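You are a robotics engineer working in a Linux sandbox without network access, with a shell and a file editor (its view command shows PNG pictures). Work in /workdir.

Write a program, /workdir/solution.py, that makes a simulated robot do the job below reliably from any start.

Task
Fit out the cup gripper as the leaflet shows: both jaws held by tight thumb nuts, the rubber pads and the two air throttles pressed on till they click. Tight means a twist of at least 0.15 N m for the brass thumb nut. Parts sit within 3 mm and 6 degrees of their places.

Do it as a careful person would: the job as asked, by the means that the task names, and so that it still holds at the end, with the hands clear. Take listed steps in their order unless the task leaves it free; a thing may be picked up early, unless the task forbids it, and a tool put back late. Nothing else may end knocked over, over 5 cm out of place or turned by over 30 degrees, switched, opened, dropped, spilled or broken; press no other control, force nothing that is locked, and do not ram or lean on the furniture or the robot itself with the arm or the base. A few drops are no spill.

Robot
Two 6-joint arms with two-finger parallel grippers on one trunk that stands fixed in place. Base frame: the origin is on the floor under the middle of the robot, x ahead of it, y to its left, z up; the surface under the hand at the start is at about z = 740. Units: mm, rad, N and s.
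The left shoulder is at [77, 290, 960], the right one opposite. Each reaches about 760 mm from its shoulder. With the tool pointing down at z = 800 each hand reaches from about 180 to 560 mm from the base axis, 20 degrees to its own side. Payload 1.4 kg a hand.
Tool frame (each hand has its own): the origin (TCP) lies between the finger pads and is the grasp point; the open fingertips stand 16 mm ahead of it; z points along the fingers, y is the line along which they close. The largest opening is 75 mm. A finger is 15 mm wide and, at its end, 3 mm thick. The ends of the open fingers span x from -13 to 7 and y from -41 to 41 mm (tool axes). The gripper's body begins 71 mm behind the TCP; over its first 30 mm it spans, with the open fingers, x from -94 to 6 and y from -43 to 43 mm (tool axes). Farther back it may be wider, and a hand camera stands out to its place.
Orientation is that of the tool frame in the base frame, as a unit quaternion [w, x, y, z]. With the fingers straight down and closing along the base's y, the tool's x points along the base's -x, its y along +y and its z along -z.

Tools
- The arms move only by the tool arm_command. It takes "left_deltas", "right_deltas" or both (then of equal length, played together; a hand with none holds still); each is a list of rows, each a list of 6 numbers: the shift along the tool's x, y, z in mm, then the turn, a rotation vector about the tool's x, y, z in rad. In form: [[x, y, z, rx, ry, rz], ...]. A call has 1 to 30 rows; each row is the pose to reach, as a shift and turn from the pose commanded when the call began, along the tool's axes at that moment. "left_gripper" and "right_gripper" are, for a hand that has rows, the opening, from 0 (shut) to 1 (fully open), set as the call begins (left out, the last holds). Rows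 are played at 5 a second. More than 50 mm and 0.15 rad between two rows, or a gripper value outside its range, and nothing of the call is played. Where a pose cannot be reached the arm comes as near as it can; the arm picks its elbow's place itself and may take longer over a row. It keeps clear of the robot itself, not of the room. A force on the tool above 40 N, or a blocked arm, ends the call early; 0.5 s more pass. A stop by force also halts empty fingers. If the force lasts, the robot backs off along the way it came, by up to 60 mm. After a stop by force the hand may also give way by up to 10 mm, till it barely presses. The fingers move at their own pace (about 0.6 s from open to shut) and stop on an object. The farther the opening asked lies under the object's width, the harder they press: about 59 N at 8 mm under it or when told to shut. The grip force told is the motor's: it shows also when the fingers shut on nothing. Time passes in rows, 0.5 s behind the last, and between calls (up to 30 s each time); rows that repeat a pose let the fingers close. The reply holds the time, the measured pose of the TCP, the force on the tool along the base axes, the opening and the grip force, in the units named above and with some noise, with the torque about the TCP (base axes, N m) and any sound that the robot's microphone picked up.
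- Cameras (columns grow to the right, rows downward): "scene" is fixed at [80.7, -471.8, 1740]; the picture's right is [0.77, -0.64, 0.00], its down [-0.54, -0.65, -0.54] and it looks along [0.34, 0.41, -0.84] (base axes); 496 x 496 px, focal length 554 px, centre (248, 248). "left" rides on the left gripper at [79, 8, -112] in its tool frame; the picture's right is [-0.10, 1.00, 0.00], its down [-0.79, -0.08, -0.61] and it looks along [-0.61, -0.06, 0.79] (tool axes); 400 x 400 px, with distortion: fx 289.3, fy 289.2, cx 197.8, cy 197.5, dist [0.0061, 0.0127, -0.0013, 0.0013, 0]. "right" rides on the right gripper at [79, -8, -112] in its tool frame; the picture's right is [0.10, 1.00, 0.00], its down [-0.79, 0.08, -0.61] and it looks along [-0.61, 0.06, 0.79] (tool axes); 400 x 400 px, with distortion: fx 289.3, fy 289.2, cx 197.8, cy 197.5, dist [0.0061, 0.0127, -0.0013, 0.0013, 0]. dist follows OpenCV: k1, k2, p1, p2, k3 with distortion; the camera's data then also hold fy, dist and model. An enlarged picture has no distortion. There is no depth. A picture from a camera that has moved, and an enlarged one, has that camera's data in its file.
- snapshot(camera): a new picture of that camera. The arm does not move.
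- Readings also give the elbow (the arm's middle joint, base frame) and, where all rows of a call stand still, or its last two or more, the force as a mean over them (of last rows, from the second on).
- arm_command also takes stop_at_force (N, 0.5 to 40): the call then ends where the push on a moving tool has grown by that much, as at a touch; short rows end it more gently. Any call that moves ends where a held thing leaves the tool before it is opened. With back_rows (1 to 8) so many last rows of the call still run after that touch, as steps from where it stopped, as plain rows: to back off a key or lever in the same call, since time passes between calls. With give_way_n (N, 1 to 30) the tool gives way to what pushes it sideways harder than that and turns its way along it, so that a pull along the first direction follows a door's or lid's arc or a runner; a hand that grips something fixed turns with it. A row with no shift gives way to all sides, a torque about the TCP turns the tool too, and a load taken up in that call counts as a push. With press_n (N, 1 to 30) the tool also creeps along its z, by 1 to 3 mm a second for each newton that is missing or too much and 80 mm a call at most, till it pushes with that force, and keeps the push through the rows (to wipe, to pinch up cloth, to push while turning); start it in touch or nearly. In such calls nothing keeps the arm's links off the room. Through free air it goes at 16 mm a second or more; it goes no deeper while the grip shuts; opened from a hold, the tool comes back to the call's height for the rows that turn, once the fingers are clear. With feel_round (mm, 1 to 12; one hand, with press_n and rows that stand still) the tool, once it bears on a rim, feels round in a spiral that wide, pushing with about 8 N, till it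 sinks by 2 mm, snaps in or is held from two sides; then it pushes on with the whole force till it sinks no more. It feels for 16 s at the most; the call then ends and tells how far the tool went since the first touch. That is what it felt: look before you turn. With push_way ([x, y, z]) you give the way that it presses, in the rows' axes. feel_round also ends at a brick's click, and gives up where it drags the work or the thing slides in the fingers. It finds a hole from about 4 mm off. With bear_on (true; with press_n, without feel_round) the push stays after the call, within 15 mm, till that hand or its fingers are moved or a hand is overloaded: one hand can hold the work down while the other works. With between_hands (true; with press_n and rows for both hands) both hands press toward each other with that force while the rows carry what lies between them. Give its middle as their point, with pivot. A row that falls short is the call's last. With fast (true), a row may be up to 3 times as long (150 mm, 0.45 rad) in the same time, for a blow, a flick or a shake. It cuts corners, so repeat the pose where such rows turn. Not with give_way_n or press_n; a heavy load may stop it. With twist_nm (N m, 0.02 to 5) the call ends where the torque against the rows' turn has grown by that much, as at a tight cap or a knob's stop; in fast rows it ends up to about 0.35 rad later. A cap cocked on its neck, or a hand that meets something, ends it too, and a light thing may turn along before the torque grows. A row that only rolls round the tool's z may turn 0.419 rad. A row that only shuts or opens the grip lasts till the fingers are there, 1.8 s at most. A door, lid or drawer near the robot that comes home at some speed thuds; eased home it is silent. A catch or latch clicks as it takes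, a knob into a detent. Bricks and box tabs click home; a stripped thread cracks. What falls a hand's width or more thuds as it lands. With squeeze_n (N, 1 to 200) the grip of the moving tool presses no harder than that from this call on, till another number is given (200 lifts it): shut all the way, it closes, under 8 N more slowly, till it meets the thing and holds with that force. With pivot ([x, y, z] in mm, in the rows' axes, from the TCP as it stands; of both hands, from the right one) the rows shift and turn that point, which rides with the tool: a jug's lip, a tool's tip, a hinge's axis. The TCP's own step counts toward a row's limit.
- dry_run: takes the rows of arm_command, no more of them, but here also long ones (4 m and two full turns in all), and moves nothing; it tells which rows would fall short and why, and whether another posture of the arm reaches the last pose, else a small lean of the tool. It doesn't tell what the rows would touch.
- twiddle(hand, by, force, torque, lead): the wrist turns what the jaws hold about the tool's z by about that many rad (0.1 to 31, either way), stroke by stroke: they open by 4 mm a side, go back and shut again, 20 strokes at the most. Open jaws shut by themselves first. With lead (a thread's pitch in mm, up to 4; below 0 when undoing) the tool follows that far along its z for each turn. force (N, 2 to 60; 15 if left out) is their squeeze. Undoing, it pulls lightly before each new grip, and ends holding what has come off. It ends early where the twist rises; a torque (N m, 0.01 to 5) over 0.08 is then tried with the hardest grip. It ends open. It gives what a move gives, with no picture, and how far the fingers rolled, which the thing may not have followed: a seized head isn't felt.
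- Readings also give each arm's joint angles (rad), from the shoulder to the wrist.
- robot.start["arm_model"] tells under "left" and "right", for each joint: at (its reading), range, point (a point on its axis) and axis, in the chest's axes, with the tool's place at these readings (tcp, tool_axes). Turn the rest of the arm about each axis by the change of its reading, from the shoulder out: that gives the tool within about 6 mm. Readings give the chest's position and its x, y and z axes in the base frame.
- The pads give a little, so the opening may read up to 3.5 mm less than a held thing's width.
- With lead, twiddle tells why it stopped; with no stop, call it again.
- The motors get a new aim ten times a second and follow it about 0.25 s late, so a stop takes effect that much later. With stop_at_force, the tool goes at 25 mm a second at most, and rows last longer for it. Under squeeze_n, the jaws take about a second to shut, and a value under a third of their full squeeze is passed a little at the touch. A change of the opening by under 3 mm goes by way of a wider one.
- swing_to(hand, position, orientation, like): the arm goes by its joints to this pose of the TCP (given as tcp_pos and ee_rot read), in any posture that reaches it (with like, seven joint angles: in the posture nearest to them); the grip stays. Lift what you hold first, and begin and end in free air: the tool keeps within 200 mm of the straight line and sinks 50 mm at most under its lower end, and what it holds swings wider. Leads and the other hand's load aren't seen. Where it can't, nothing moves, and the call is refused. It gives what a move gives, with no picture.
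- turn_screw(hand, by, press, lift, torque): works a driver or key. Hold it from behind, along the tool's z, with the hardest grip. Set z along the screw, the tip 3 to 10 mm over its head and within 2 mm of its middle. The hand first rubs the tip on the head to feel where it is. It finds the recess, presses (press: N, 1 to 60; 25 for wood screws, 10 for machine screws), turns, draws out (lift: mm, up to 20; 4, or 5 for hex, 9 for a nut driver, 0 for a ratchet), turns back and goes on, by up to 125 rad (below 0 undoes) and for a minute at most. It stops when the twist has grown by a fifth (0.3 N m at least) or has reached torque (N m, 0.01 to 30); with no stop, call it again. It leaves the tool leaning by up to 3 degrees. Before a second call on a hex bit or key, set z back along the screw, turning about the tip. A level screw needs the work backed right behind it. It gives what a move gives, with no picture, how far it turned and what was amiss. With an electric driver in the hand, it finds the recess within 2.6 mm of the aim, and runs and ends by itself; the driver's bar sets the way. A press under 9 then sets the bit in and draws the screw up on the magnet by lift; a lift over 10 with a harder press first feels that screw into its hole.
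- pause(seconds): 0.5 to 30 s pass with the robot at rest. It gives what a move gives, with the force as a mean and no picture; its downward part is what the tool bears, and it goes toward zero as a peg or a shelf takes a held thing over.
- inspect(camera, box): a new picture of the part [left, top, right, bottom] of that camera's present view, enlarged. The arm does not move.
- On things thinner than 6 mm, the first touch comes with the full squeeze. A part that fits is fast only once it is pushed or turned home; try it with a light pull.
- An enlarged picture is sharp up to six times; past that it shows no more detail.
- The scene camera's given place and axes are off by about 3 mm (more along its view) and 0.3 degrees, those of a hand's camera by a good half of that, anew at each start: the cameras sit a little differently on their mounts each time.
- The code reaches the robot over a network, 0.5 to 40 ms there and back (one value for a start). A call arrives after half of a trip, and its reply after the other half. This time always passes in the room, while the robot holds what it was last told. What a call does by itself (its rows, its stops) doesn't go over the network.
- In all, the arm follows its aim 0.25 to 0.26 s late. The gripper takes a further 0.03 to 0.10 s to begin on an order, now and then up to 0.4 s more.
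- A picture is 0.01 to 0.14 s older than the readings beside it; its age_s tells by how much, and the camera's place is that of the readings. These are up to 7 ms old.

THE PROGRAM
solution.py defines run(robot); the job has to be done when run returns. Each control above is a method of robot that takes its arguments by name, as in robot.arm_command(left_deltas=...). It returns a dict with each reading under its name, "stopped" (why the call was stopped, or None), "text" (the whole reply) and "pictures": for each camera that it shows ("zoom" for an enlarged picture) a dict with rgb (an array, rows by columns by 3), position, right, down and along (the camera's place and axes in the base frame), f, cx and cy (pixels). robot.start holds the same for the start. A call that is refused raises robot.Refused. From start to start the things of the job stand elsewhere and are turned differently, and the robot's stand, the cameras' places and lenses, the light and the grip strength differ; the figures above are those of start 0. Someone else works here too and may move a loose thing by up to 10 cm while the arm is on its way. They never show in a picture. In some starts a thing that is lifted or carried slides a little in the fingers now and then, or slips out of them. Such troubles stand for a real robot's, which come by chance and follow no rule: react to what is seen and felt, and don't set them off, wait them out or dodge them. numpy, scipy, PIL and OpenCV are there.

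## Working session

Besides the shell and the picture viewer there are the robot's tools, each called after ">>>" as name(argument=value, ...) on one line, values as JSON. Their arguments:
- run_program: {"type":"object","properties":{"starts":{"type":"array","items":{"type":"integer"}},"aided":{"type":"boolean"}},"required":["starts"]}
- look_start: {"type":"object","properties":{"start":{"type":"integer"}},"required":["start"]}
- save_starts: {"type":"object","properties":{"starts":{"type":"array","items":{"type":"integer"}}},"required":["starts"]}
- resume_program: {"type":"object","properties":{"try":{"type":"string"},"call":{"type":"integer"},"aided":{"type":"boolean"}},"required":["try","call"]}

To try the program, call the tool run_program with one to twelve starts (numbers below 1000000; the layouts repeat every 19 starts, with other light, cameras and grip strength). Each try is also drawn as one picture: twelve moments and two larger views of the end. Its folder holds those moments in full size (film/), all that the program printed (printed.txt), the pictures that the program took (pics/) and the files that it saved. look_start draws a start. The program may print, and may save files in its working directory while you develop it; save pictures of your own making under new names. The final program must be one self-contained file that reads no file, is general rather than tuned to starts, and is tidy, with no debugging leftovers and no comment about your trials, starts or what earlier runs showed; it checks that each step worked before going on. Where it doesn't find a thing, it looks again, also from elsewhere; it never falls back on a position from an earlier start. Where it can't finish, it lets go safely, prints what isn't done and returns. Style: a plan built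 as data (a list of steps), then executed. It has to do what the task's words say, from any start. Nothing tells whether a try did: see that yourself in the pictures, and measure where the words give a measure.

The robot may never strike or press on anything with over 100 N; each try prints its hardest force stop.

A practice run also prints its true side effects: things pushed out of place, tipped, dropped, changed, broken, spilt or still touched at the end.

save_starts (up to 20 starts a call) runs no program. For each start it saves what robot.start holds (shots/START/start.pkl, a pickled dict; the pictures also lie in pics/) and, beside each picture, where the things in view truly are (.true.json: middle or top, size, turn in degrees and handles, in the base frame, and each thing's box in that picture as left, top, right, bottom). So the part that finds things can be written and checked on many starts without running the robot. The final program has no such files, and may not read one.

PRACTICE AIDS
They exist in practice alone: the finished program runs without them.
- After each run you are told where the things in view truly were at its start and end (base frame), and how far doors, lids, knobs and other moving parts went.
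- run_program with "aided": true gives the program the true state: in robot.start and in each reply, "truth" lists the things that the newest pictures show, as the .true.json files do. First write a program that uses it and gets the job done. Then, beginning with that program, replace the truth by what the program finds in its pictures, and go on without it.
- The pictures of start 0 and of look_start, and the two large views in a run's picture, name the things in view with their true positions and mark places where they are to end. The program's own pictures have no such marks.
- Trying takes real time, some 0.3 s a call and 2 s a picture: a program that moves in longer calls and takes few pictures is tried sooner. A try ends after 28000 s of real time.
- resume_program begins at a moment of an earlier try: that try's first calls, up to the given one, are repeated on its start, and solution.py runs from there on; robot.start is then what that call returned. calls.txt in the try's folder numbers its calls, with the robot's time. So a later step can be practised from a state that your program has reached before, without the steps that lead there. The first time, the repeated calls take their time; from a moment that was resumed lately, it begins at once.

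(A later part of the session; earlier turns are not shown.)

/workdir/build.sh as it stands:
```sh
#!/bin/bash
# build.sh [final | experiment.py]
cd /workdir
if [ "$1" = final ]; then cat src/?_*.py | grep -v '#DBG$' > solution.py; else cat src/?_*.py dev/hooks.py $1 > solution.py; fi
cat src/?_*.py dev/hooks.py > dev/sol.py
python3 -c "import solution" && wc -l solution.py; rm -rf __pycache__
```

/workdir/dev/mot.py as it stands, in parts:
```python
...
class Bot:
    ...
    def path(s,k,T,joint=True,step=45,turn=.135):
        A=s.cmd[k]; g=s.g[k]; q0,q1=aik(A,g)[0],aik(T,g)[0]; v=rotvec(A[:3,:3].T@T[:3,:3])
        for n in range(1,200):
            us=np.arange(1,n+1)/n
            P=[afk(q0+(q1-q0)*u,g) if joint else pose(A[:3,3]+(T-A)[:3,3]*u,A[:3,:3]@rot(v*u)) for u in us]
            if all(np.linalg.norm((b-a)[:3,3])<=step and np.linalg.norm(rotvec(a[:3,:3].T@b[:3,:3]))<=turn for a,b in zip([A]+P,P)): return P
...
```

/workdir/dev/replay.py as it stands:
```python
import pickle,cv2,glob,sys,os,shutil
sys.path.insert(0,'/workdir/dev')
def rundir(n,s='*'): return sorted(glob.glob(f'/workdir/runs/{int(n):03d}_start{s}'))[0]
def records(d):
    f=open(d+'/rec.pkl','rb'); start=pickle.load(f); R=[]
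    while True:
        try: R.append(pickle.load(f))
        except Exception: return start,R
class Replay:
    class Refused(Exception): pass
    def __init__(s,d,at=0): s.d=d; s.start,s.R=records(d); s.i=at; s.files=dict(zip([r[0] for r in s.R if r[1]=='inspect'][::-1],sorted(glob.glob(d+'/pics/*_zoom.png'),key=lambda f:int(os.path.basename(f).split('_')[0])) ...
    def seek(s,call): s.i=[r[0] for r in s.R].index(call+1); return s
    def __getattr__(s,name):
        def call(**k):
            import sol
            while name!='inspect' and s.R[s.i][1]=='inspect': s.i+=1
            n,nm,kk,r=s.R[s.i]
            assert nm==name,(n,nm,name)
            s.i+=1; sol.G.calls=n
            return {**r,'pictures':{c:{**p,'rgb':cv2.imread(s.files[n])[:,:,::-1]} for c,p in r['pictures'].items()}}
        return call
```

```bash
cd /workdir && cat dev/th.py; python3 dev/th.py 34 60 'red air' 230 253; echo; python3 dev/th.py 33 60 'blue air' 585 600; cat src/b_models.py
```

```text
# th.py run start name from to : truth history
import sys; sys.path.insert(0,'/workdir/dev')
import replay
s,R=replay.records(replay.rundir(sys.argv[1],sys.argv[2])); seen=set()
for n,name,k,r in R:
    for t in r.get('truth',[]):
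        if sys.argv[3] in t.get('name',''):
            v=(*[int(x) for x in t['centre']],t.get('yaw'),*[int(x) for x in t.get('size',[])],*[(a,b) for a,b in t.items() if a not in('centre','yaw','size','name','box','boxes','seen_in','camera')])
            if v[:4] not in seen and int(sys.argv[4])<=n<=int(sys.argv[5]): print(n,*v,end=' | ')
            seen.add(v[:4])
print()
230 765 -229 758 17.0 18 18 35 ('tilt', 0) ('foot_top_z', [740.0, 775.0]) | 231 762 -229 776 17.0 18 18 35 ('tilt', 1) ('foot_top_z', [758.0, 793.0]) | 233 688 -13 842 47.0 18 18 35 ('tilt', 1) ('foot_top_z', [824.0, 859.0]) | 236 690 -15 840 46.0 18 18 35 ('tilt', 1) ('foot_top_z', [822.0, 857.0]) | 239 690 -13 821 46.0 18 18 35 ('tilt', 0) ('foot_top_z', [803.0, 838.0]) | 240 690 -13 820 46.0 18 18 35 ('tilt', 0) ('foot_top_z', [803.0, 838.0]) | 242 690 -13 820 47.0 18 18 35 ('tilt', 0) ('foot_top_z', [802.0, 837.0]) | 

586 689 55 833 150.0 18 18 35 ('tilt', 1) ('foot_top_z', [816.0, 851.0]) | 589 690 53 821 150.0 18 18 35 ('tilt', 1) ('foot_top_z', [803.0, 838.0]) | 592 690 53 820 150.0 18 18 35 ('tilt', 0) ('foot_top_z', [802.0, 837.0]) | 
# ---------------------------------------------------------------- the kit

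# The fixture's frame: the middle of its plate, on the table, x toward the air ports.
SLIDER_Y, SLIDER_TOP, BODY_TOP = 33.0, 65.9, 58.1
STUD_X, STUD_TOP = 25.7, 87.1
PORT_X, PORT_SEAT, PORT_TOP = 77.7, 62.0, 72.7
# A jaw's frame: the foot of its stud hole, x toward its root.
JAW_HEIGHT, PIN_TOP = 13.8, 30.4
PINS = ((-63.85, 9.7), (-115.1, 6.3))
ARC_X, ARC_Y = -86.85, -33.0


def fixture_solids():
    solids = [box(-106.9, 106.9, -84.7, 84.7, 0, 7.75, 'blue', (20, 0, 20), 1.0),
              box(-80.1, -64.5, -61.7, 61.7, 7.75, SLIDER_TOP, 'any', (12, 4, 0), 1.0),
              box(-2.45, 95.7, -60.1, 60.1, 7.75, BODY_TOP, 'any', (15, 4, 0), 3.0),
              box(-2.55, -2.45, -34.5, 34.5, 36.1, 51.7, 'dark', (12, 4, 12))]
    for y, colour in ((SLIDER_Y, 'blue'), (-SLIDER_Y, 'red')):
        solids += [box(0.7, 39.5, y - 14.8, y + 14.8, BODY_TOP, SLIDER_TOP, 'dark', bevel=0.6),
                   Drum(STUD_X, y, 2.87, SLIDER_TOP, STUD_TOP, 'any', bevel=1.2),
                   Drum(STUD_X - 17.1, y, 2.7, SLIDER_TOP, 72.8, 'any', 'sides', 8, 1.2),
                   Drum(PORT_X, y, 14.8, BODY_TOP + 0.1, BODY_TOP + 0.1, colour, 'ring', 32),
                   Drum(PORT_X, y, 8.0, BODY_TOP, PORT_SEAT),
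                   Drum(PORT_X, y, 3.74, PORT_SEAT, PORT_TOP, 'any', bevel=1.0)]
    return solids


def jaw_solids(side):
    """A jaw whose arc bulges toward +y (side 1) or -y (side -1)."""
    def piece(polygon, rim, upright):
        return slab(np.multiply(polygon, (1, side)), 0, JAW_HEIGHT, 'dark', (rim, upright, rim), 0.3)

    def arc(radius, angle):
        return ARC_X + radius * np.sin(angle), ARC_Y + radius * np.cos(angle)

    solids = [piece([(-24, -11.9), (12, -11.9), (12, 11.9), (-24, 11.9), (-24, -5.75)],
                    (10, 8, 10, 0, 2), (4, 4, 4, 0, 0)),
              piece([(-50, -5.75), (-24, -5.75), (-24, 11.9), (-52, 11.9)], (8, 0, 8, 0), 0)]
    angles = np.linspace(-0.902, 0.902, 13)
    for a, b in zip(angles, angles[1:]):
        tip = 4 * (a == angles[0])
        solids.append(piece([arc(40.4, a), arc(40.4, b), arc(56.55, b), arc(56.55, a)],
                            (2, 0, 2, tip), (tip, 0, 0, tip)))
    solids += [Drum(x, side * y, 4.05, JAW_HEIGHT, PIN_TOP, 'any', bevel=2.25) for x, y in PINS]
    return solids + [Drum(x, 0, radius, z, z, 'any', shows) for x, radius in ((0, 3.45), (-17.1, 3.0))
                     for z, shows in ((JAW_HEIGHT, 'ring'), (0, 'bore'))]


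def throttle_solids(colour):
    return [Drum(0, 0, 8.8, 0, 11, colour, 'sides foot', 48),
            Drum(0, 0, 8.8, 10, 19.15, colour, 'top sides', 40, 0.4),
            Drum(0, 0, 7.0, 19.15, 26.05, 'any', bevel=0.8),
            Drum(0, 0, 2.5, 26.05, 29.8),
            Drum(0, 0, 5.0, 29.8, 35.1, 'any', marks=24, bevel=0.8)]


NUT_SOLIDS = [Drum(0, 0, 8.0, 0, 3.36, 'brass', 'foot', 48),
              Drum(0, 0, 10.93, 4.5, 13, 'brass', 'sides', 72),
              Drum(0, 0, 10.6, 3.36, 4.5, 'brass', 'foot', 48),
              Drum(0, 0, 10.6, 13, 14, 'any', 'ring', 56),
              Drum(0, 0, 3.3, 14, 14, 'any', 'ring', 24),
              Drum(0, 0, 8.0, 0, 0, 'any', 'bore', 32),
              Drum(0, 0, 3.9, 0, 0, 'any', 'bore', 24)]
PAD_SOLIDS = [Drum(0, 0, 9.89, 0, 14, 'orange', 'sides foot', 48, 0.4),
              Drum(0, 0, 9.89, 10, 25.7, 'orange', 'top sides', 48, 2.4),
              Drum(0, 0, 4.35, 0.55, 0.55, 'any', 'bore', 40)]

# A part is gripped across `width` at `grip_x`, with the fingertips `grip_z` above its foot.
# Its foot meets its pin at `entry` above its seat, and a light push takes it below `rest`.
Kind = namedtuple('Kind', 'name colour solids round width grip_x grip_z entry rest')
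LEFT_JAW = Kind('left jaw', 'dark', jaw_solids(1), False, 23.8, -11, 3.5, STUD_TOP - SLIDER_TOP, 1.8)
RIGHT_JAW = LEFT_JAW._replace(name='right jaw', solids=jaw_solids(-1))
NUT = Kind('thumb nut', 'brass', NUT_SOLIDS, True, 21.4, 0, 3.5, STUD_TOP - SLIDER_TOP - JAW_HEIGHT, 7.6)
PAD = Kind('rubber pad', 'orange', PAD_SOLIDS, True, 19.8, 0, 7.0, PIN_TOP - JAW_HEIGHT, 5.0)
BLUE_THROTTLE = Kind('blue throttle', 'blue', throttle_solids('blue'), True, 17.6, 0, 9.5, PORT_TOP - PORT_SEAT, 5.0)
RED_THROTTLE = BLUE_THROTTLE._replace(name='red throttle', colour='red', solids=throttle_solids('red'))
KINDS = (LEFT_JAW, RIGHT_JAW, NUT, PAD, BLUE_THROTTLE, RED_THROTTLE)


def handles(kind):
    """Wherever the fingers can close on a part: a frame whose y lies across it, and the width there."""
    flat = turn(X, np.pi / 2)
    if kind.round:
        height = max(solid.z1 for solid in kind.solids)
        across = shift(z=kind.grip_z + 5) @ turn(Z, np.arange(0, 2 * np.pi, np.pi / 18))
        along = shift(z=height / 2) @ turn(X, [0, np.pi]) @ flat
        return [(frame, kind.width) for frame in across] + [(frame, height) for frame in along]
    side = 1 if kind is LEFT_JAW else -1
    bars = [(shift(kind.grip_x), kind.width), (shift(-37, 3.1 * side), 17.6)]
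    bars += [(shift(ARC_X, ARC_Y * side) @ turn(Z, -angle * side) @ shift(y=48.5 * side), 16.1)
             for angle in (-0.06, -0.7, -0.4, 0.3, 0.6)]
    bars = [(frame @ shift(z=JAW_HEIGHT / 2), width) for frame, width in bars]
    bars += [(frame @ flat, JAW_HEIGHT) for frame, _ in bars[:3]]
    return [(frame @ turn(Z, flip), width) for frame, width in bars for flip in (0, np.pi)]


# Sections of a finger in the tool frame: z, x of its back, y of its inner and outer faces.
FINGER = np.array([(13.2, -6.0, -0.2, 2.5), (0.2, -18.1, 0.1, 4.8), (-13.8, -30.6, 0.85, 7.3),
                   (-32.8, -47.3, 1.9, 15.1), (-53, -95, 2.0, 24), (-71, -95, 2.0, 24)])
FINGER_FRONT = 6.6


def hand_solids(opening):
    solids = [box(-94, 9, -62, 62, -100, -64)]
    for side in (1, -1):
        sections = [[(x, side * (opening / 2 + y), z) for x, y in
                     ((back, inner), (FINGER_FRONT, inner), (FINGER_FRONT, outer), (back, outer))]
                    for z, back, inner, outer in FINGER]
        solids += [Prism(sections[i], sections[i + 1], 'dark' if i < 3 else None, (4 * (i == 0), 10, 0))
                   for i in range(len(FINGER) - 1)]
    return solids


def hand_points(opening):
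    """Points on the fingers, the gripper's body, the camera and its rod."""
    points = list(itertools.product((-94, -44, 7), (-45, -15, 15, 45), (-70,)))
    cube = list(itertools.product((-12, 0, 12), (-20, -7, 7, 20), (-12, 12)))
    points += [*apply(shift(87, 0, -123) @ turn(Y, -0.66), cube), *((x, 0, -118) for x in (30, 45, 60))]
    for z in np.linspace(-53, 13, 9):
        back, outer = (np.interp(z, FINGER[::-1, 0], FINGER[::-1, column]) for column in (1, 3))
        across = [side * (opening / 2 + y) for side in (1, -1) for y in (0, outer)]
        points += itertools.product(np.linspace(back, FINGER_FRONT, 3), across, (z,))
    return np.array(points)
```

```bash
cd /workdir && for d in runs/02[4-9]_* runs/03[0-3]_*; do [ -f $d/notes.txt ] && echo "$(basename $d) $(grep -c 'HEARD.*snap' $d/notes.txt) $(grep -c 'eased' $d/notes.txt) $(grep HEARD $d/notes.txt | sed -E 's/.*HEARD //' | sort | uniq -c | tr '\n' ' ' | tr -s ' ')"; done
```

```text
024_start1 0 0 
024_start11 0 0 
024_start14 0 0  2 thud 
024_start22 0 0  3 thud 
024_start27 0 0 
024_start37 0 0  2 thud 
024_start4 0 0  4 thud 
024_start9 0 0  1 thud 
025_start14 0 0 
026_start10 3 0  3 snap 5 thud 
026_start12 4 0  4 snap 7 thud 
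026_start14 2 0  2 snap 5 thud 
026_start17 3 0  3 snap 3 thud 
026_start18 4 0  4 snap 6 thud 
026_start2 4 0  4 snap 7 thud 
026_start6 4 0  4 snap 6 thud 
026_start7 3 0  3 snap 8 thud 
027_start1 6 0  6 snap 1 thud 
027_start22 6 0  6 snap 
027_start27 6 0  6 snap 
027_start37 6 0  6 snap 
027_start43 6 0  6 snap 
027_start44 6 0  6 snap 
027_start45 6 0  6 snap 
027_start46 6 0  6 snap 
027_start47 6 0  6 snap 
027_start48 6 0  6 snap 
027_start49 6 0  6 snap 
027_start50 6 0  1 pop 6 snap 
028_start43 0 0 
029_start45 0 0 
030_start23 6 6  6 snap 
030_start24 6 6  6 snap 
030_start32 6 6  6 snap 
030_start37 6 6  6 snap 
030_start41 6 6  6 snap 
030_start43 6 6  6 snap 
030_start44 6 6  6 snap 
030_start45 6 6  6 snap 
030_start46 6 6  6 snap 
030_start47 6 6  6 snap 
030_start49 6 6  6 snap 
030_start50 6 6  6 snap 
033_start117 6 6  6 snap 
033_start59 6 6  6 snap 
033_start60 6 6  6 snap 
033_start61 6 6  6 snap 
033_start63 6 6  6 snap 
033_start64 6 6  6 snap 
033_start66 0 0  1 thud 
033_start67 6 6  6 snap 
033_start79 6 6  6 snap 1 thud 
033_start98 6 6  6 snap 
```

```bash
cd /workdir && python3 - <<'EOF'
import sys; sys.path.insert(0,'dev')
import replay
s,R=replay.records(replay.rundir('34','60'))
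for n,name,k,r in R:
    if 239<=n<=246:
        print(n,name,r.get('clock'),[x for x in r if not x.startswith(('left','right','chest'))])
        if n in (240,242): print(r['text'][:1500])
        print([ (t['centre'],t.get('foot_top_z')) for t in r.get('truth',[]) if 'red air' in t['name']])
EOF
```

```text
239 arm_command 1306.7 ['stopped', 'text', 'clock', 'stops so far', 'truth', 'pictures']
[([690.0, -13.0, 821.0], [803.0, 838.0])]
240 inspect None ['stopped', 'text', '1.01 times; it has an f, cx and cy of its own', 'truth', 'pictures']
1.01 times; it has an f, cx and cy of its own
[([690.0, -13.0, 820.0], [803.0, 838.0])]
241 inspect None ['stopped', 'text', '2.92 times; it has an f, cx and cy of its own', 'truth', 'pictures']
[([690.0, -13.0, 820.0], [803.0, 838.0])]
242 arm_command 1310.2 ['stopped', 'text', 'clock', 'stops so far', 'truth', 'pictures']
clock: 1310.2
left_tcp_pos: [290.5, 445.7, 961.8]
left_ee_rot: [0.049, -0.272, 0.961, 0.029]
left_force: [0.1, -0.5, 1.1]
left_torque: [0.07, -0.05, -0.04]
left_width: 35.7
left_grasp_force: 0.1
left_joint angles: [-0.546, 0.07, 0.0, 1.813, 1.148, 1.6, 0.003]
left_elbow: [92.4, 319.7, 1221.2]
right_tcp_pos: [680.5, -7.0, 837.0]
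right_ee_rot: [0.466, -0.243, 0.845, 0.102]
right_force: [-0.5, -0.3, 4.9]
right_torque: [0.05, 0.01, 0.01]
right_width: 16.5
right_grasp_force: 49.8
right_joint angles: [0.435, 1.171, 0.0, 0.869, 0.108, 1.518, -0.098]
right_elbow: [299.4, -186.2, 1063.1]
right joints allow a turn about the tool's z of: [2.094, -1.92]
chest position: [-0.0, 0.0, 960.0]
chest axes: [[1.0, 0.0, 0.0001], [0.0, 1.0, 0.0], [-0.0001, 0.0, 1.0]]
stops so far: 1, the hardest at 40 N
[([690.0, -13.0, 820.0], [802.0, 837.0])]
243 arm_command 1311.8 ['stopped', 'text', 'clock', 'stops so far', 'truth', 'pictures']
[([690.0, -13.0, 820.0], [802.0, 837.0])]
244 arm_command 1313.9 ['stopped', 'text', 'clock', 'stops so far', 'truth', 'pictures']
[([690.0, -13.0, 820.0], [802.0, 837.0])]
245 arm_command 1314.8 ['stopped', 'text', 'clock', 'stops so far', 'truth', 'pictures']
[([690.0, -13.0, 820.0], [802.0, 837.0])]
246 arm_command 1316.7 ['stopped', 'text', 'clock', 'stops so far', 'truth', 'pictures']
[([690.0, -13.0, 820.0], [802.0, 837.0])]
```

```bash
cd /workdir && for d in runs/030_* runs/033_*; do echo "== $(basename $d)"; sed -n '/begin blue throttle/,$p' $d/notes.txt | grep -E "HEARD|lower|seated" | sed -E 's/\[[0-9]+ [0-9]+s\] //; s/lower ([0-9.]+) ([0-9.]+) \[ *[-0-9.]+ +[-0-9.]+ +([-0-9.]+).*F \[ *[-0-9.]+ +[-0-9.]+ +([-0-9.]+) *\]/L\2(z\3,F\4)/; s/seated \[ *[-0-9.]+ +[-0-9.]+ +([-0-9.]+).*/seat \1 |/; s/HEARD //' | tr '\n' ' '; echo; done
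```

```text
== 030_start23
snap L3.5(z-1.99,F1.6) seat 0.1 | snap L3.5(z-1.16,F2.) seat -0.13 | 
== 030_start24
snap L3.5(z-1.54,F3.9) seat 0.27 | snap L3.5(z-1.63,F0.6) seat -0.15 | 
== 030_start32
snap L3.5(z-0.91,F3.1) seat 0.34 | snap L3.5(z-1.04,F3.) seat 0.07 | 
== 030_start37
snap L3.5(z-0.15,F1.4) seat 0.15 | L3.5(z-0.68,F2.4) snap L6.5(z-1.57,F5.4) seat 0.09 | 
== 030_start41
snap L3.5(z-1.04,F3.9) seat 0.12 | L3.5(z-0.43,F0.7) snap L6.5(z-1.69,F6.3) seat 0.08 | 
== 030_start43
L3.5(z-1.02,F2.3) snap L6.5(z-1.41,F6.) seat 0.22 | snap L3.5(z-0.91,F3.) seat -0.12 | 
== 030_start44
snap L3.5(z-1.43,F2.5) seat 0.21 | L3.5(z-0.75,F3.1) snap L6.5(z-0.98,F6.6) seat 0.1 | 
== 030_start45
snap L3.5(z-1.67,F1.6) seat 0.14 | snap L3.5(z-1.3,F2.4) seat 0.07 | 
== 030_start46
snap L3.5(z-0.77,F2.6) seat 0.13 | snap L3.5(z-1.33,F1.4) seat 0.09 | 
== 030_start47
snap L3.5(z-0.81,F3.8) seat 0.15 | snap L3.5(z-0.72,F3.6) seat 0.16 | 
== 030_start49
snap L3.5(z-2.17,F1.2) seat 0.16 | snap L3.5(z-1.01,F2.8) seat 0.03 | 
== 030_start50
L3.5(z-0.38,F2.1) snap L6.5(z-2.31,F5.4) seat 0.21 | snap L3.5(z-1.44,F2.) seat 0.13 | 
== 033_start117
snap L3.5(z-0.55,F0.1) seat 0.09 | snap L3.5(z-2.47,F2.) seat 0.1 | 
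== 033_start59
snap L3.5(z-1.8,F5.2) seat -0.09 | snap L3.5(z-1.53,F4.7) seat 0.25 | 
== 033_start60
L3.5(z-1.44,F2.3) snap L6.5(z-1.61,F7.8) seat -0.12 | snap L3.5(z-1.71,F1.1) seat -0.06 | 
== 033_start61
snap L3.5(z-1.24,F2.1) seat 0.18 | snap L3.5(z-1.6,F3.1) seat 0.52 | 
== 033_start63
snap L3.5(z-0.87,F1.3) seat 0.34 | snap L3.5(z-0.9,F2.3) seat 0.18 | 
== 033_start64
L3.5(z-0.13,F3.2) snap L6.5(z-1.99,F4.8) seat -0. | L3.5(z-0.42,F1.3) snap L6.5(z-0.35,F6.2) seat -0.09 | 
== 033_start66

== 033_start67
snap L3.5(z-1.95,F0.8) seat -0.03 | snap L3.5(z-1.07,F3.9) seat -0.05 | 
== 033_start79
L3.5(z-1.03,F3.) snap L6.5(z-1.58,F6.) seat 0.22 | snap L3.5(z-2.82,F4.6) seat 0.13 | 
== 033_start98
snap L3.5(z-1.29,F0.4) seat 0.12 | snap L3.5(z-3.15,F3.7) seat 0.07 | 
```

```bash
cd /workdir && ./build.sh final && grep -n -E "note\(|DBG|checkpoint|obs\(|sketch|open\(|pickle|truth" solution.py; awk 'length>120' solution.py | wc -l; python3 -m pyflakes solution.py 2>&1 | head; cp solution.py dev/solution_run35.py; sed -n 1,60p solution.py
```

```text
1705 solution.py
0
python3.13: No module named pyflakes
"""Fits out the cup gripper: two jaws, two thumb nuts, four rubber pads, two air throttles.

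Everything is found with the hand cameras, by matching the outlines of solid models to the
pictures. The fixture doubles as the target on which the arms' joint readings are corrected.
The job is the list PLAN at the end of this file; each step is checked before the next begins.
Poses are 4 x 4 matrices; units are mm, rad and N.
"""
import contextlib
import copy
import itertools
import re
from collections import namedtuple

import cv2
import numpy as np
from numpy.linalg import inv, norm
from scipy.ndimage import gaussian_filter1d
from scipy.optimize import least_squares
from scipy.spatial import ConvexHull
from scipy.spatial.transform import Rotation

TABLE = 740.0
X, Y, Z = range(3)
UP = np.array([0.0, 0.0, 1.0])


class Setback(Exception):
    """An action did not go as planned; the step may be tried again."""


class DeadEnd(Setback):
    """A setback that trying again is not likely to get round."""


# ---------------------------------------------------------------- poses

def unit(v):
    return v / (norm(v, axis=-1, keepdims=True) + 1e-12)


def dot(a, b):
    return (a * b).sum(-1)


def shift(x=0.0, y=0.0, z=0.0):
    offset = np.stack(np.broadcast_arrays(x, y, z), -1)
    pose = np.tile(np.eye(4), offset.shape[:-1] + (1, 1))
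    pose[..., :3, 3] = offset
    return pose


def turn(axis, angle):
    pose = np.tile(np.eye(4), np.shape(angle) + (1, 1))
    i, j = (axis + 1) % 3, (axis + 2) % 3
    pose[..., i, i] = pose[..., j, j] = np.cos(angle)
    pose[..., j, i], pose[..., i, j] = np.sin(angle), -np.sin(angle)
    return pose


def make_pose(position, rotation):
```

>>> run_program(starts=[120,121,122,123,124,125,126,127,128,129,130,131], aided=false)

```text
start 120: the program ran to its end; ended at 922 s after 585 calls; force stops 0; side effects: none; picture: runs/035_start120/film.png
truly, at the start (base frame, mm): left gripper jaw middle [393.0, -169.0, 755.0], turned -177.0 degrees; right gripper jaw middle [575.0, 172.0, 755.0], turned -153.0 degrees; brass thumb nut middle [534.0, -200.0, 747.0], turned -85.0 degrees; brass thumb nut middle [493.0, -324.0, 747.0], turned -125.0 degrees; rubber grip pad middle [477.0, 240.0, 752.0], turned -131.0 degrees; rubber grip pad middle [504.0, 330.0, 752.0], turned 22.0 degrees; rubber grip pad middle [453.0, 314.0, 752.0], turned -119.0 degrees; rubber grip pad middle [576.0, 272.0, 752.0], turned 97.0 degrees; blue air throttle middle [682.0, -360.0, 757.0], turned -76.0 degrees; red air throttle middle [687.0, -194.0, 757.0], turned -144.0 degrees
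truly, at the end (base frame, mm): left gripper jaw middle [529.0, 59.0, 821.0], turned -90.0 degrees; right gripper jaw middle [528.0, -19.0, 821.0], turned -90.0 degrees; brass thumb nut middle [588.0, 53.0, 827.0], turned -29.0 degrees; brass thumb nut middle [588.0, -13.0, 827.0], turned -50.0 degrees; rubber grip pad middle [524.0, -23.0, 833.0], turned -147.0 degrees; rubber grip pad middle [473.0, 59.0, 833.0], turned 3.0 degrees; rubber grip pad middle [524.0, 63.0, 833.0], turned -153.0 degrees; rubber grip pad middle [473.0, -19.0, 833.0], turned 73.0 degrees; blue air throttle middle [640.0, 53.0, 820.0], turned -25.0 degrees; red air throttle middle [640.0, -13.0, 820.0], turned -121.0 degrees
The cup gripper is fitted out.

start 121: the program ran to its end; ended at 1081 s after 662 calls; force stops 0; side effects: none; picture: runs/035_start121/film.png
truly, at the start (base frame, mm): left gripper jaw middle [379.0, -99.0, 755.0], turned 125.0 degrees; right gripper jaw middle [412.0, 112.0, 755.0], turned 35.0 degrees; brass thumb nut middle [450.0, -263.0, 747.0], turned 46.0 degrees; brass thumb nut middle [509.0, -217.0, 747.0], turned -19.0 degrees; rubber grip pad middle [469.0, 343.0, 752.0], turned 88.0 degrees; rubber grip pad middle [462.0, 294.0, 752.0], turned 74.0 degrees; rubber grip pad middle [668.0, 257.0, 752.0], turned 10.0 degrees; rubber grip pad middle [537.0, 201.0, 752.0], turned 62.0 degrees; blue air throttle middle [713.0, -301.0, 757.0], turned -40.0 degrees; red air throttle middle [551.0, -186.0, 757.0], turned -128.0 degrees
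truly, at the end (base frame, mm): left gripper jaw middle [528.0, 9.0, 821.0], turned -90.0 degrees; right gripper jaw middle [528.0, -69.0, 821.0], turned -90.0 degrees; brass thumb nut middle [588.0, -63.0, 827.0], turned 96.0 degrees; brass thumb nut middle [588.0, 3.0, 827.0], turned -12.0 degrees; rubber grip pad middle [473.0, 10.0, 833.0], turned 70.0 degrees; rubber grip pad middle [524.0, 13.0, 833.0], turned 51.0 degrees; rubber grip pad middle [473.0, -69.0, 833.0], turned -33.0 degrees; rubber grip pad middle [524.0, -72.0, 833.0], turned 41.0 degrees; blue air throttle middle [640.0, 3.0, 820.0], turned -14.0 degrees; red air throttle middle [640.0, -63.0, 820.0], turned -111.0 degrees
The cup gripper is fitted out.

start 122: the program ran to its end; ended at 966 s after 583 calls; force stops 0; side effects: none; picture: runs/035_start122/film.png
truly, at the start (base frame, mm): left gripper jaw middle [397.0, -128.0, 755.0], turned -62.0 degrees; right gripper jaw middle [567.0, 137.0, 755.0], turned -83.0 degrees; brass thumb nut middle [483.0, -226.0, 747.0], turned -29.0 degrees; brass thumb nut middle [528.0, -287.0, 747.0], turned -61.0 degrees; rubber grip pad middle [488.0, 297.0, 752.0], turned 77.0 degrees; rubber grip pad middle [438.0, 143.0, 752.0], turned -150.0 degrees; rubber grip pad middle [657.0, 322.0, 752.0], turned -72.0 degrees; rubber grip pad middle [436.0, 258.0, 752.0], turned 17.0 degrees; blue air throttle middle [617.0, -195.0, 757.0], turned 33.0 degrees; red air throttle middle [574.0, -322.0, 757.0], turned 90.0 degrees
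truly, at the end (base frame, mm): left gripper jaw middle [529.0, 58.0, 821.0], turned -90.0 degrees; right gripper jaw middle [529.0, -19.0, 821.0], turned -90.0 degrees; brass thumb nut middle [588.0, 53.0, 827.0], turned 1.0 degrees; brass thumb nut middle [588.0, -13.0, 827.0], turned -29.0 degrees; rubber grip pad middle [524.0, 62.0, 833.0], turned 53.0 degrees; rubber grip pad middle [524.0, -22.0, 833.0], turned -136.0 degrees; rubber grip pad middle [474.0, 59.0, 833.0], turned -99.0 degrees; rubber grip pad middle [473.0, -19.0, 833.0], turned -6.0 degrees; blue air throttle middle [640.0, 53.0, 820.0], turned 74.0 degrees; red air throttle middle [640.0, -13.0, 820.0], turned 123.0 degrees
The cup gripper is fitted out.

start 123: the program ran to its end; ended at 1464 s after 871 calls; force stops 0; side effects: none; picture: runs/035_start123/film.png
truly, at the start (base frame, mm): left gripper jaw middle [376.0, -93.0, 755.0], turned 167.0 degrees; right gripper jaw middle [495.0, 145.0, 755.0], turned 19.0 degrees; brass thumb nut middle [505.0, -126.0, 747.0], turned 154.0 degrees; brass thumb nut middle [501.0, -258.0, 747.0], turned 130.0 degrees; rubber grip pad middle [553.0, 325.0, 752.0], turned 124.0 degrees; rubber grip pad middle [413.0, 75.0, 752.0], turned -65.0 degrees; rubber grip pad middle [438.0, 248.0, 752.0], turned 120.0 degrees; rubber grip pad middle [701.0, 175.0, 752.0], turned -76.0 degrees; blue air throttle middle [424.0, -308.0, 757.0], turned -124.0 degrees; red air throttle middle [626.0, -211.0, 757.0], turned -173.0 degrees
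truly, at the end (base frame, mm): left gripper jaw middle [529.0, 9.0, 821.0], turned -90.0 degrees; right gripper jaw middle [528.0, -69.0, 821.0], turned -90.0 degrees; brass thumb nut middle [588.0, 3.0, 827.0], turned 93.0 degrees; brass thumb nut middle [588.0, -63.0, 827.0], turned 157.0 degrees; rubber grip pad middle [473.0, 9.0, 833.0], turned 100.0 degrees; rubber grip pad middle [524.0, -72.0, 833.0], turned -68.0 degrees; rubber grip pad middle [524.0, 13.0, 833.0], turned 106.0 degrees; rubber grip pad middle [473.0, -69.0, 833.0], turned -132.0 degrees; blue air throttle middle [640.0, 3.0, 820.0], turned -65.0 degrees; red air throttle middle [640.0, -63.0, 820.0], turned -163.0 degrees
Setback: the rubber pad does not go on
Setback: the rubber pad does not go on
The cup gripper is fitted out.

start 124: the program ran to its end; ended at 988 s after 609 calls; force stops 0; side effects: none; picture: runs/035_start124/film.png
truly, at the start (base frame, mm): left gripper jaw middle [527.0, -132.0, 755.0], turned 82.0 degrees; right gripper jaw middle [300.0, 117.0, 755.0], turned 6.0 degrees; brass thumb nut middle [321.0, -297.0, 747.0], turned 175.0 degrees; brass thumb nut middle [486.0, -409.0, 747.0], turned -75.0 degrees; rubber grip pad middle [292.0, 316.0, 752.0], turned -140.0 degrees; rubber grip pad middle [491.0, 294.0, 752.0], turned -26.0 degrees; rubber grip pad middle [658.0, 381.0, 752.0], turned -105.0 degrees; rubber grip pad middle [448.0, 242.0, 752.0], turned -101.0 degrees; blue air throttle middle [744.0, -271.0, 757.0], turned -57.0 degrees; red air throttle middle [454.0, -266.0, 757.0], turned -125.0 degrees
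truly, at the end (base frame, mm): left gripper jaw middle [529.0, 59.0, 821.0], turned -90.0 degrees; right gripper jaw middle [528.0, -19.0, 821.0], turned -90.0 degrees; brass thumb nut middle [588.0, 53.0, 827.0], turned -125.0 degrees; brass thumb nut middle [588.0, -13.0, 827.0], turned -49.0 degrees; rubber grip pad middle [474.0, 59.0, 833.0], turned 118.0 degrees; rubber grip pad middle [473.0, -19.0, 833.0], turned -52.0 degrees; rubber grip pad middle [524.0, 63.0, 833.0], turned -145.0 degrees; rubber grip pad middle [524.0, -23.0, 833.0], turned -124.0 degrees; blue air throttle middle [640.0, 53.0, 820.0], turned -18.0 degrees; red air throttle middle [640.0, -13.0, 820.0], turned -135.0 degrees
Setback: the place of the left jaw is out of reach with this grip
The cup gripper is fitted out.

start 125: the program ran to its end; ended at 984 s after 635 calls; force stops 0; side effects: none; picture: runs/035_start125/film.png
truly, at the start (base frame, mm): left gripper jaw middle [388.0, -186.0, 755.0], turned -100.0 degrees; right gripper jaw middle [338.0, 22.0, 755.0], turned 58.0 degrees; brass thumb nut middle [335.0, -281.0, 747.0], turned 2.0 degrees; brass thumb nut middle [406.0, -295.0, 747.0], turned 146.0 degrees; rubber grip pad middle [411.0, 308.0, 752.0], turned -9.0 degrees; rubber grip pad middle [473.0, 263.0, 752.0], turned 125.0 degrees; rubber grip pad middle [516.0, 350.0, 752.0], turned 140.0 degrees; rubber grip pad middle [483.0, 183.0, 752.0], turned 173.0 degrees; blue air throttle middle [543.0, -363.0, 757.0], turned 174.0 degrees; red air throttle middle [647.0, -253.0, 757.0], turned -123.0 degrees
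truly, at the end (base frame, mm): left gripper jaw middle [529.0, 9.0, 821.0], turned -90.0 degrees; right gripper jaw middle [528.0, -69.0, 821.0], turned -90.0 degrees; brass thumb nut middle [588.0, 3.0, 827.0], turned -40.0 degrees; brass thumb nut middle [588.0, -63.0, 827.0], turned -135.0 degrees; rubber grip pad middle [524.0, 12.0, 833.0], turned -39.0 degrees; rubber grip pad middle [473.0, -69.0, 833.0], turned 100.0 degrees; rubber grip pad middle [473.0, 9.0, 833.0], turned 119.0 degrees; rubber grip pad middle [524.0, -73.0, 833.0], turned 154.0 degrees; blue air throttle middle [640.0, 3.0, 820.0], turned -125.0 degrees; red air throttle middle [640.0, -63.0, 820.0], turned -94.0 degrees
Setback: stopped in row 9 (right hand): the held thing left the tool; the commanded pose is now the measured one
Setback: the fingers did not close on the thumb nut
Setback: the thread has not taken the thumb nut
Setback: right hand out of reach, approached as far as the arm can
The cup gripper is fitted out.

start 126: the program ran to its end; ended at 921 s after 572 calls; force stops 0; side effects: none; picture: runs/035_start126/film.png
truly, at the start (base frame, mm): left gripper jaw middle [370.0, -51.0, 755.0], turned 9.0 degrees; right gripper jaw middle [493.0, 235.0, 755.0], turned 8.0 degrees; brass thumb nut middle [454.0, -159.0, 747.0], turned -48.0 degrees; brass thumb nut middle [549.0, -196.0, 747.0], turned 53.0 degrees; rubber grip pad middle [399.0, 311.0, 752.0], turned -138.0 degrees; rubber grip pad middle [541.0, 366.0, 752.0], turned 118.0 degrees; rubber grip pad middle [706.0, 430.0, 752.0], turned 33.0 degrees; rubber grip pad middle [575.0, 243.0, 752.0], turned -127.0 degrees; blue air throttle middle [465.0, -253.0, 757.0], turned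 -5.0 degrees; red air throttle middle [556.0, -155.0, 757.0], turned -101.0 degrees
truly, at the end (base frame, mm): left gripper jaw middle [528.0, 109.0, 821.0], turned -90.0 degrees; right gripper jaw middle [529.0, 31.0, 821.0], turned -89.0 degrees; brass thumb nut middle [588.0, 103.0, 827.0], turned -4.0 degrees; brass thumb nut middle [588.0, 37.0, 827.0], turned 41.0 degrees; rubber grip pad middle [474.0, 30.0, 833.0], turned -171.0 degrees; rubber grip pad middle [524.0, 113.0, 833.0], turned 91.0 degrees; rubber grip pad middle [473.0, 109.0, 833.0], turned -8.0 degrees; rubber grip pad middle [524.0, 27.0, 833.0], turned -150.0 degrees; blue air throttle middle [640.0, 103.0, 820.0], turned 46.0 degrees; red air throttle middle [640.0, 37.0, 820.0], turned -88.0 degrees
The cup gripper is fitted out.

start 127: the program ran to its end; ended at 970 s after 602 calls; force stops 0; side effects: none; picture: runs/035_start127/film.png
truly, at the start (base frame, mm): left gripper jaw middle [366.0, -70.0, 755.0], turned -36.0 degrees; right gripper jaw middle [573.0, 212.0, 755.0], turned 97.0 degrees; brass thumb nut middle [501.0, -149.0, 747.0], turned -1.0 degrees; brass thumb nut middle [454.0, -437.0, 747.0], turned -143.0 degrees; rubber grip pad middle [424.0, 274.0, 752.0], turned -152.0 degrees; rubber grip pad middle [317.0, 253.0, 752.0], turned 174.0 degrees; rubber grip pad middle [662.0, 330.0, 752.0], turned 125.0 degrees; rubber grip pad middle [512.0, 279.0, 752.0], turned -162.0 degrees; blue air throttle middle [533.0, -343.0, 757.0], turned -122.0 degrees; red air throttle middle [671.0, -212.0, 757.0], turned 79.0 degrees
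truly, at the end (base frame, mm): left gripper jaw middle [528.0, 59.0, 821.0], turned -90.0 degrees; right gripper jaw middle [529.0, -19.0, 821.0], turned -90.0 degrees; brass thumb nut middle [588.0, 53.0, 827.0], turned 39.0 degrees; brass thumb nut middle [588.0, -13.0, 827.0], turned -134.0 degrees; rubber grip pad middle [473.0, -19.0, 833.0], turned -179.0 degrees; rubber grip pad middle [473.0, 59.0, 833.0], turned -137.0 degrees; rubber grip pad middle [524.0, 63.0, 833.0], turned 91.0 degrees; rubber grip pad middle [524.0, -23.0, 833.0], turned 173.0 degrees; blue air throttle middle [640.0, 53.0, 820.0], turned -73.0 degrees; red air throttle middle [640.0, -13.0, 820.0], turned 94.0 degrees
The cup gripper is fitted out.

start 128: the program ran to its end; ended at 1014 s after 617 calls; force stops 0; side effects: none; picture: runs/035_start128/film.png
truly, at the start (base frame, mm): left gripper jaw middle [519.0, -156.0, 755.0], turned 14.0 degrees; right gripper jaw middle [413.0, 97.0, 755.0], turned 37.0 degrees; brass thumb nut middle [519.0, -304.0, 747.0], turned 107.0 degrees; brass thumb nut middle [435.0, -411.0, 747.0], turned -84.0 degrees; rubber grip pad middle [408.0, 233.0, 752.0], turned 84.0 degrees; rubber grip pad middle [585.0, 289.0, 752.0], turned 60.0 degrees; rubber grip pad middle [583.0, 337.0, 752.0], turned -6.0 degrees; rubber grip pad middle [676.0, 259.0, 752.0], turned 109.0 degrees; blue air throttle middle [646.0, -335.0, 757.0], turned -117.0 degrees; red air throttle middle [532.0, -262.0, 757.0], turned -31.0 degrees
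truly, at the end (base frame, mm): left gripper jaw middle [528.0, 59.0, 821.0], turned -90.0 degrees; right gripper jaw middle [529.0, -19.0, 821.0], turned -90.0 degrees; brass thumb nut middle [588.0, 53.0, 827.0], turned -96.0 degrees; brass thumb nut middle [588.0, -13.0, 827.0], turned -29.0 degrees; rubber grip pad middle [524.0, -23.0, 833.0], turned 63.0 degrees; rubber grip pad middle [524.0, 63.0, 833.0], turned 36.0 degrees; rubber grip pad middle [473.0, 59.0, 833.0], turned -30.0 degrees; rubber grip pad middle [474.0, -19.0, 833.0], turned 74.0 degrees; blue air throttle middle [640.0, 53.0, 820.0], turned -61.0 degrees; red air throttle middle [640.0, -13.0, 820.0], turned -1.0 degrees
The cup gripper is fitted out.

start 129: the program ran to its end; ended at 991 s after 585 calls; force stops 0; side effects: none; picture: runs/035_start129/film.png
truly, at the start (base frame, mm): left gripper jaw middle [524.0, -127.0, 755.0], turned 100.0 degrees; right gripper jaw middle [419.0, 160.0, 755.0], turned -17.0 degrees; brass thumb nut middle [520.0, -226.0, 747.0], turned -170.0 degrees; brass thumb nut middle [365.0, -276.0, 747.0], turned -135.0 degrees; rubber grip pad middle [423.0, 376.0, 752.0], turned 108.0 degrees; rubber grip pad middle [339.0, 261.0, 752.0], turned 177.0 degrees; rubber grip pad middle [677.0, 434.0, 752.0], turned 140.0 degrees; rubber grip pad middle [659.0, 261.0, 752.0], turned 174.0 degrees; blue air throttle middle [533.0, -360.0, 757.0], turned 45.0 degrees; red air throttle middle [482.0, -287.0, 757.0], turned 135.0 degrees
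truly, at the end (base frame, mm): left gripper jaw middle [528.0, 59.0, 821.0], turned -90.0 degrees; right gripper jaw middle [529.0, -19.0, 821.0], turned -90.0 degrees; brass thumb nut middle [588.0, 53.0, 827.0], turned -125.0 degrees; brass thumb nut middle [588.0, -13.0, 827.0], turned -51.0 degrees; rubber grip pad middle [524.0, 63.0, 833.0], turned 68.0 degrees; rubber grip pad middle [473.0, -20.0, 833.0], turned -155.0 degrees; rubber grip pad middle [473.0, 60.0, 833.0], turned 107.0 degrees; rubber grip pad middle [524.0, -23.0, 833.0], turned 149.0 degrees; blue air throttle middle [640.0, 53.0, 820.0], turned 93.0 degrees; red air throttle middle [640.0, -13.0, 820.0], turned 139.0 degrees
The cup gripper is fitted out.

start 130: the program ran to its end; ended at 1130 s after 698 calls; force stops 0; side effects: none; picture: runs/035_start130/film.png
truly, at the start (base frame, mm): left gripper jaw middle [378.0, -126.0, 755.0], turned -63.0 degrees; right gripper jaw middle [547.0, 161.0, 755.0], turned 81.0 degrees; brass thumb nut middle [501.0, -286.0, 747.0], turned 120.0 degrees; brass thumb nut middle [315.0, -289.0, 747.0], turned 103.0 degrees; rubber grip pad middle [392.0, 410.0, 752.0], turned 7.0 degrees; rubber grip pad middle [549.0, 250.0, 752.0], turned -8.0 degrees; rubber grip pad middle [640.0, 218.0, 752.0], turned 178.0 degrees; rubber grip pad middle [705.0, 207.0, 752.0], turned 73.0 degrees; blue air throttle middle [520.0, -391.0, 757.0], turned -30.0 degrees; red air throttle middle [622.0, -241.0, 757.0], turned 173.0 degrees
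truly, at the end (base frame, mm): left gripper jaw middle [529.0, 58.0, 821.0], turned -90.0 degrees; right gripper jaw middle [528.0, -19.0, 821.0], turned -90.0 degrees; brass thumb nut middle [588.0, 53.0, 827.0], turned 166.0 degrees; brass thumb nut middle [588.0, -13.0, 827.0], turned -159.0 degrees; rubber grip pad middle [474.0, 59.0, 833.0], turned -18.0 degrees; rubber grip pad middle [473.0, -19.0, 833.0], turned -26.0 degrees; rubber grip pad middle [524.0, -22.0, 833.0], turned 170.0 degrees; rubber grip pad middle [524.0, 62.0, 833.0], turned 57.0 degrees; blue air throttle middle [640.0, 53.0, 820.0], turned 36.0 degrees; red air throttle middle [640.0, -13.0, 820.0], turned -168.0 degrees
Setback: stopped in row 20 (left hand): the held thing left the tool; the commanded pose is now the measured one
The cup gripper is fitted out.

start 131: the program ran to its end; ended at 893 s after 562 calls; force stops 0; side effects: none; picture: runs/035_start131/film.png
truly, at the start (base frame, mm): left gripper jaw middle [407.0, -145.0, 755.0], turned -88.0 degrees; right gripper jaw middle [389.0, 102.0, 755.0], turned -128.0 degrees; brass thumb nut middle [455.0, -365.0, 747.0], turned -160.0 degrees; brass thumb nut middle [375.0, -391.0, 747.0], turned -177.0 degrees; rubber grip pad middle [347.0, 295.0, 752.0], turned -14.0 degrees; rubber grip pad middle [501.0, 167.0, 752.0], turned -46.0 degrees; rubber grip pad middle [458.0, 279.0, 752.0], turned 79.0 degrees; rubber grip pad middle [642.0, 221.0, 752.0], turned -77.0 degrees; blue air throttle middle [589.0, -311.0, 757.0], turned -127.0 degrees; red air throttle middle [566.0, -173.0, 757.0], turned -97.0 degrees
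truly, at the end (base frame, mm): left gripper jaw middle [528.0, 8.0, 821.0], turned -90.0 degrees; right gripper jaw middle [529.0, -69.0, 821.0], turned -90.0 degrees; brass thumb nut middle [588.0, 3.0, 827.0], turned -148.0 degrees; brass thumb nut middle [588.0, -63.0, 827.0], turned -173.0 degrees; rubber grip pad middle [473.0, 9.0, 833.0], turned -14.0 degrees; rubber grip pad middle [524.0, -73.0, 833.0], turned -75.0 degrees; rubber grip pad middle [524.0, 12.0, 833.0], turned 53.0 degrees; rubber grip pad middle [474.0, -69.0, 833.0], turned -101.0 degrees; blue air throttle middle [640.0, 3.0, 820.0], turned -61.0 degrees; red air throttle middle [640.0, -63.0, 820.0], turned -79.0 degrees
The cup gripper is fitted out.
```

```bash
cd /workdir; cat dev/last.py dev/cs.py; ls runs/035_start123/film | head -20; ls runs/035_start123/pics | wc -l;  ls runs/035_start123/pics | tail -5; python3 dev/last.py 35
```

```text
# last.py run starts... : the last whole hand-camera view of each try
import sys,glob,re
from PIL import Image,ImageDraw
run=int(sys.argv[1]); S=sys.argv[2:] or sorted((d.split('start')[1] for d in glob.glob(f'/workdir/runs/{run:03d}_*')),key=int)
n=min(4,len(S)); W=400; im=Image.new('RGB',(W*n,W*((len(S)+n-1)//n)))
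for i,s in enumerate(S):
    f=sorted(glob.glob(f'/workdir/runs/{run:03d}_start{s}/pics/*zoom*.png'),key=lambda p:int(re.search(r'pics/(\d+)',p)[1]))
    a=Image.open(f[-2]).convert('RGB').rotate(180).resize((W,W),Image.LANCZOS).point(lambda v:int(255*(v/255)**.75)); ImageDraw.Draw(a).text((5,5),s,fill=(0,255,0)); im.paste(a,((i%n)*W,(i//n)*W))
im.save('/tmp/a.png')
# cs.py run start ncol size ids... : contact sheet of pics
import sys,glob
from PIL import Image,ImageDraw
run,s,n,W=map(int,sys.argv[1:5]); S=sys.argv[5:]
im=Image.new('RGB',(W*n,W*((len(S)+n-1)//n)))
for i,k in enumerate(S):
    f=glob.glob(f'/workdir/runs/{run:03d}_start{s}/pics/{int(k):03d}_*.png')
    if not f: continue
    a=Image.open(f[0]).convert('RGB').rotate(180).resize((W,W),Image.LANCZOS).point(lambda v:int(255*(v/255)**.75)); ImageDraw.Draw(a).text((5,5),k,fill=(0,255,0)); im.paste(a,((i%n)*W,(i//n)*W))
im.save('/tmp/a.png')
00_0s.png
01_46s.png
02_86s.png
03_148s.png
04_214s.png
05_350s.png
06_487s.png
07_715s.png
08_839s.png
09_1041s.png
10_1232s.png
11_1464s.png
706
922_zoom.png
927_zoom.json
927_zoom.png
928_zoom.json
928_zoom.png
```

View /tmp/a.png

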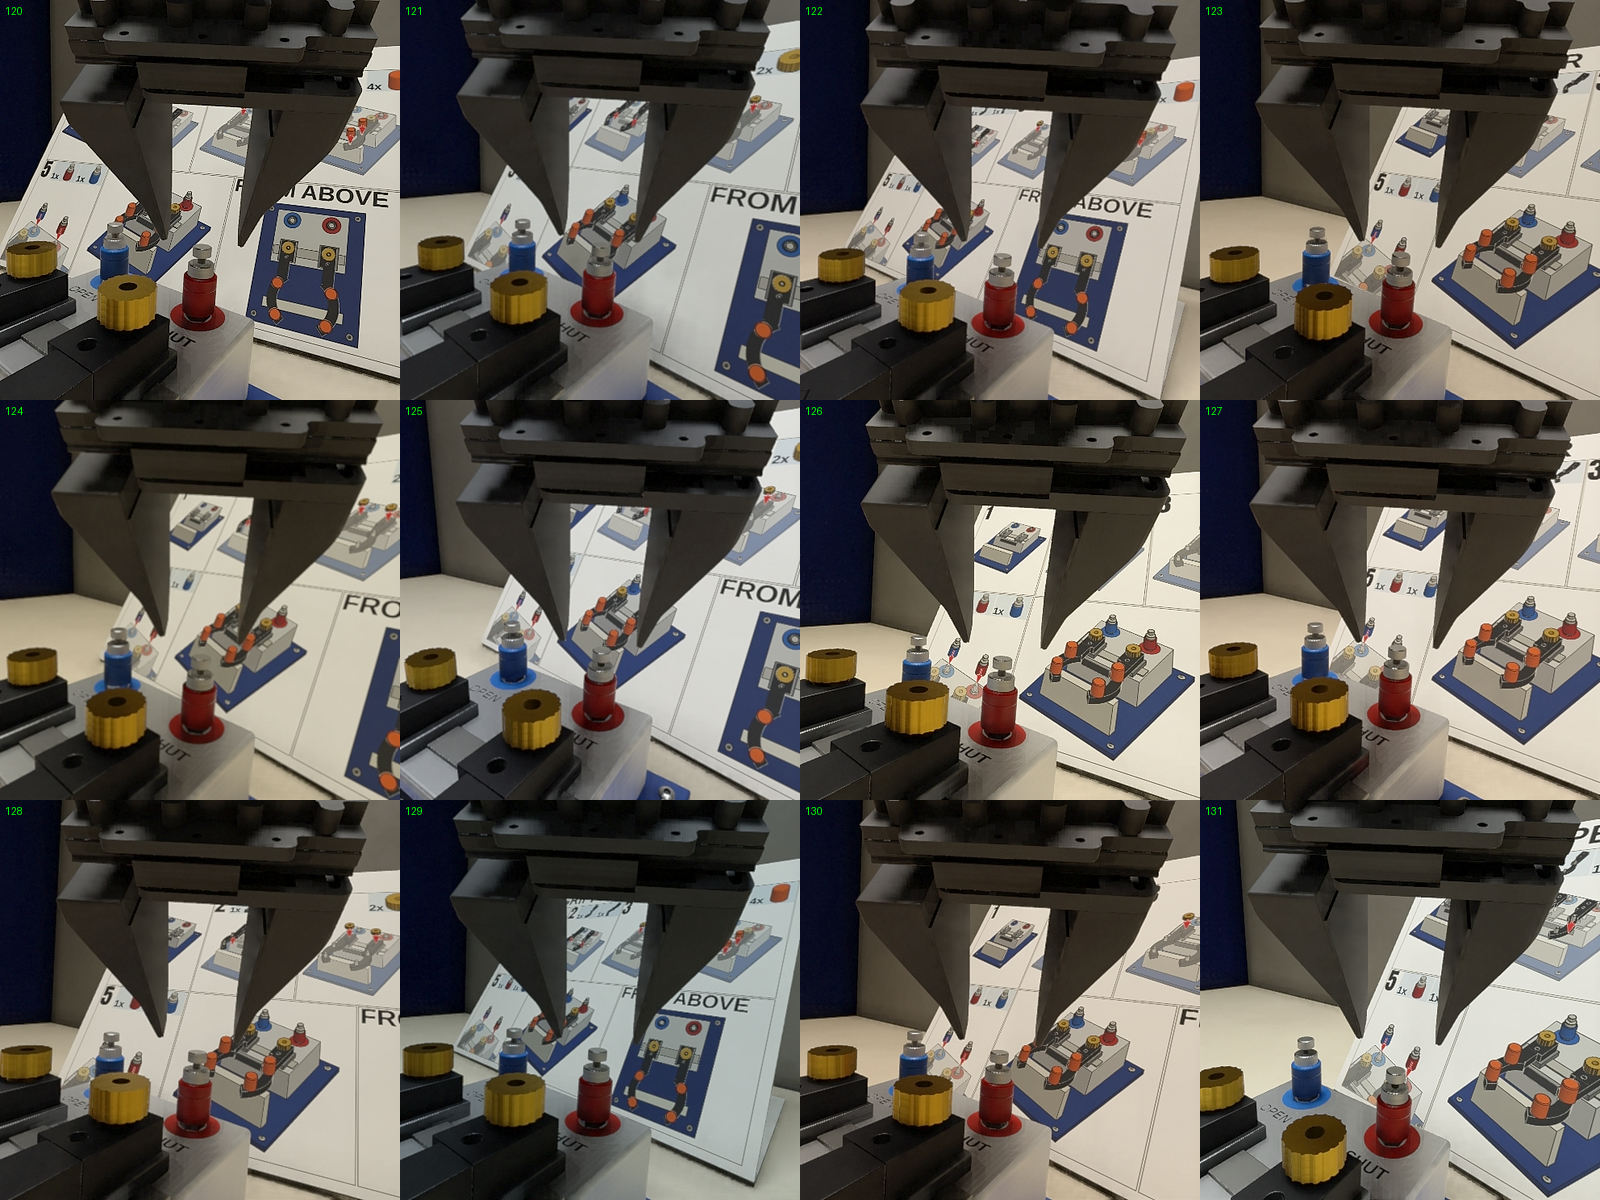

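```bash
cd /workdir && ids=$(ls runs/035_start123/pics/*.png | sed -E 's/.*pics\/([0-9]+).*/\1/' | sort -n | awk '$1>=500' | awk 'NR%5==0' | tr '\n' ' '); echo $ids; python3 dev/cs.py 35 123 8 200 $ids
```

```text
520 530 538 549 557 568 575 583 590 599 606 614 633 641 652 661 671 681 690 702 712 719 728 735 743 750 759 766 783 794 803 810 818 825 834 841 853 859 875 885 895 904 915 927
```

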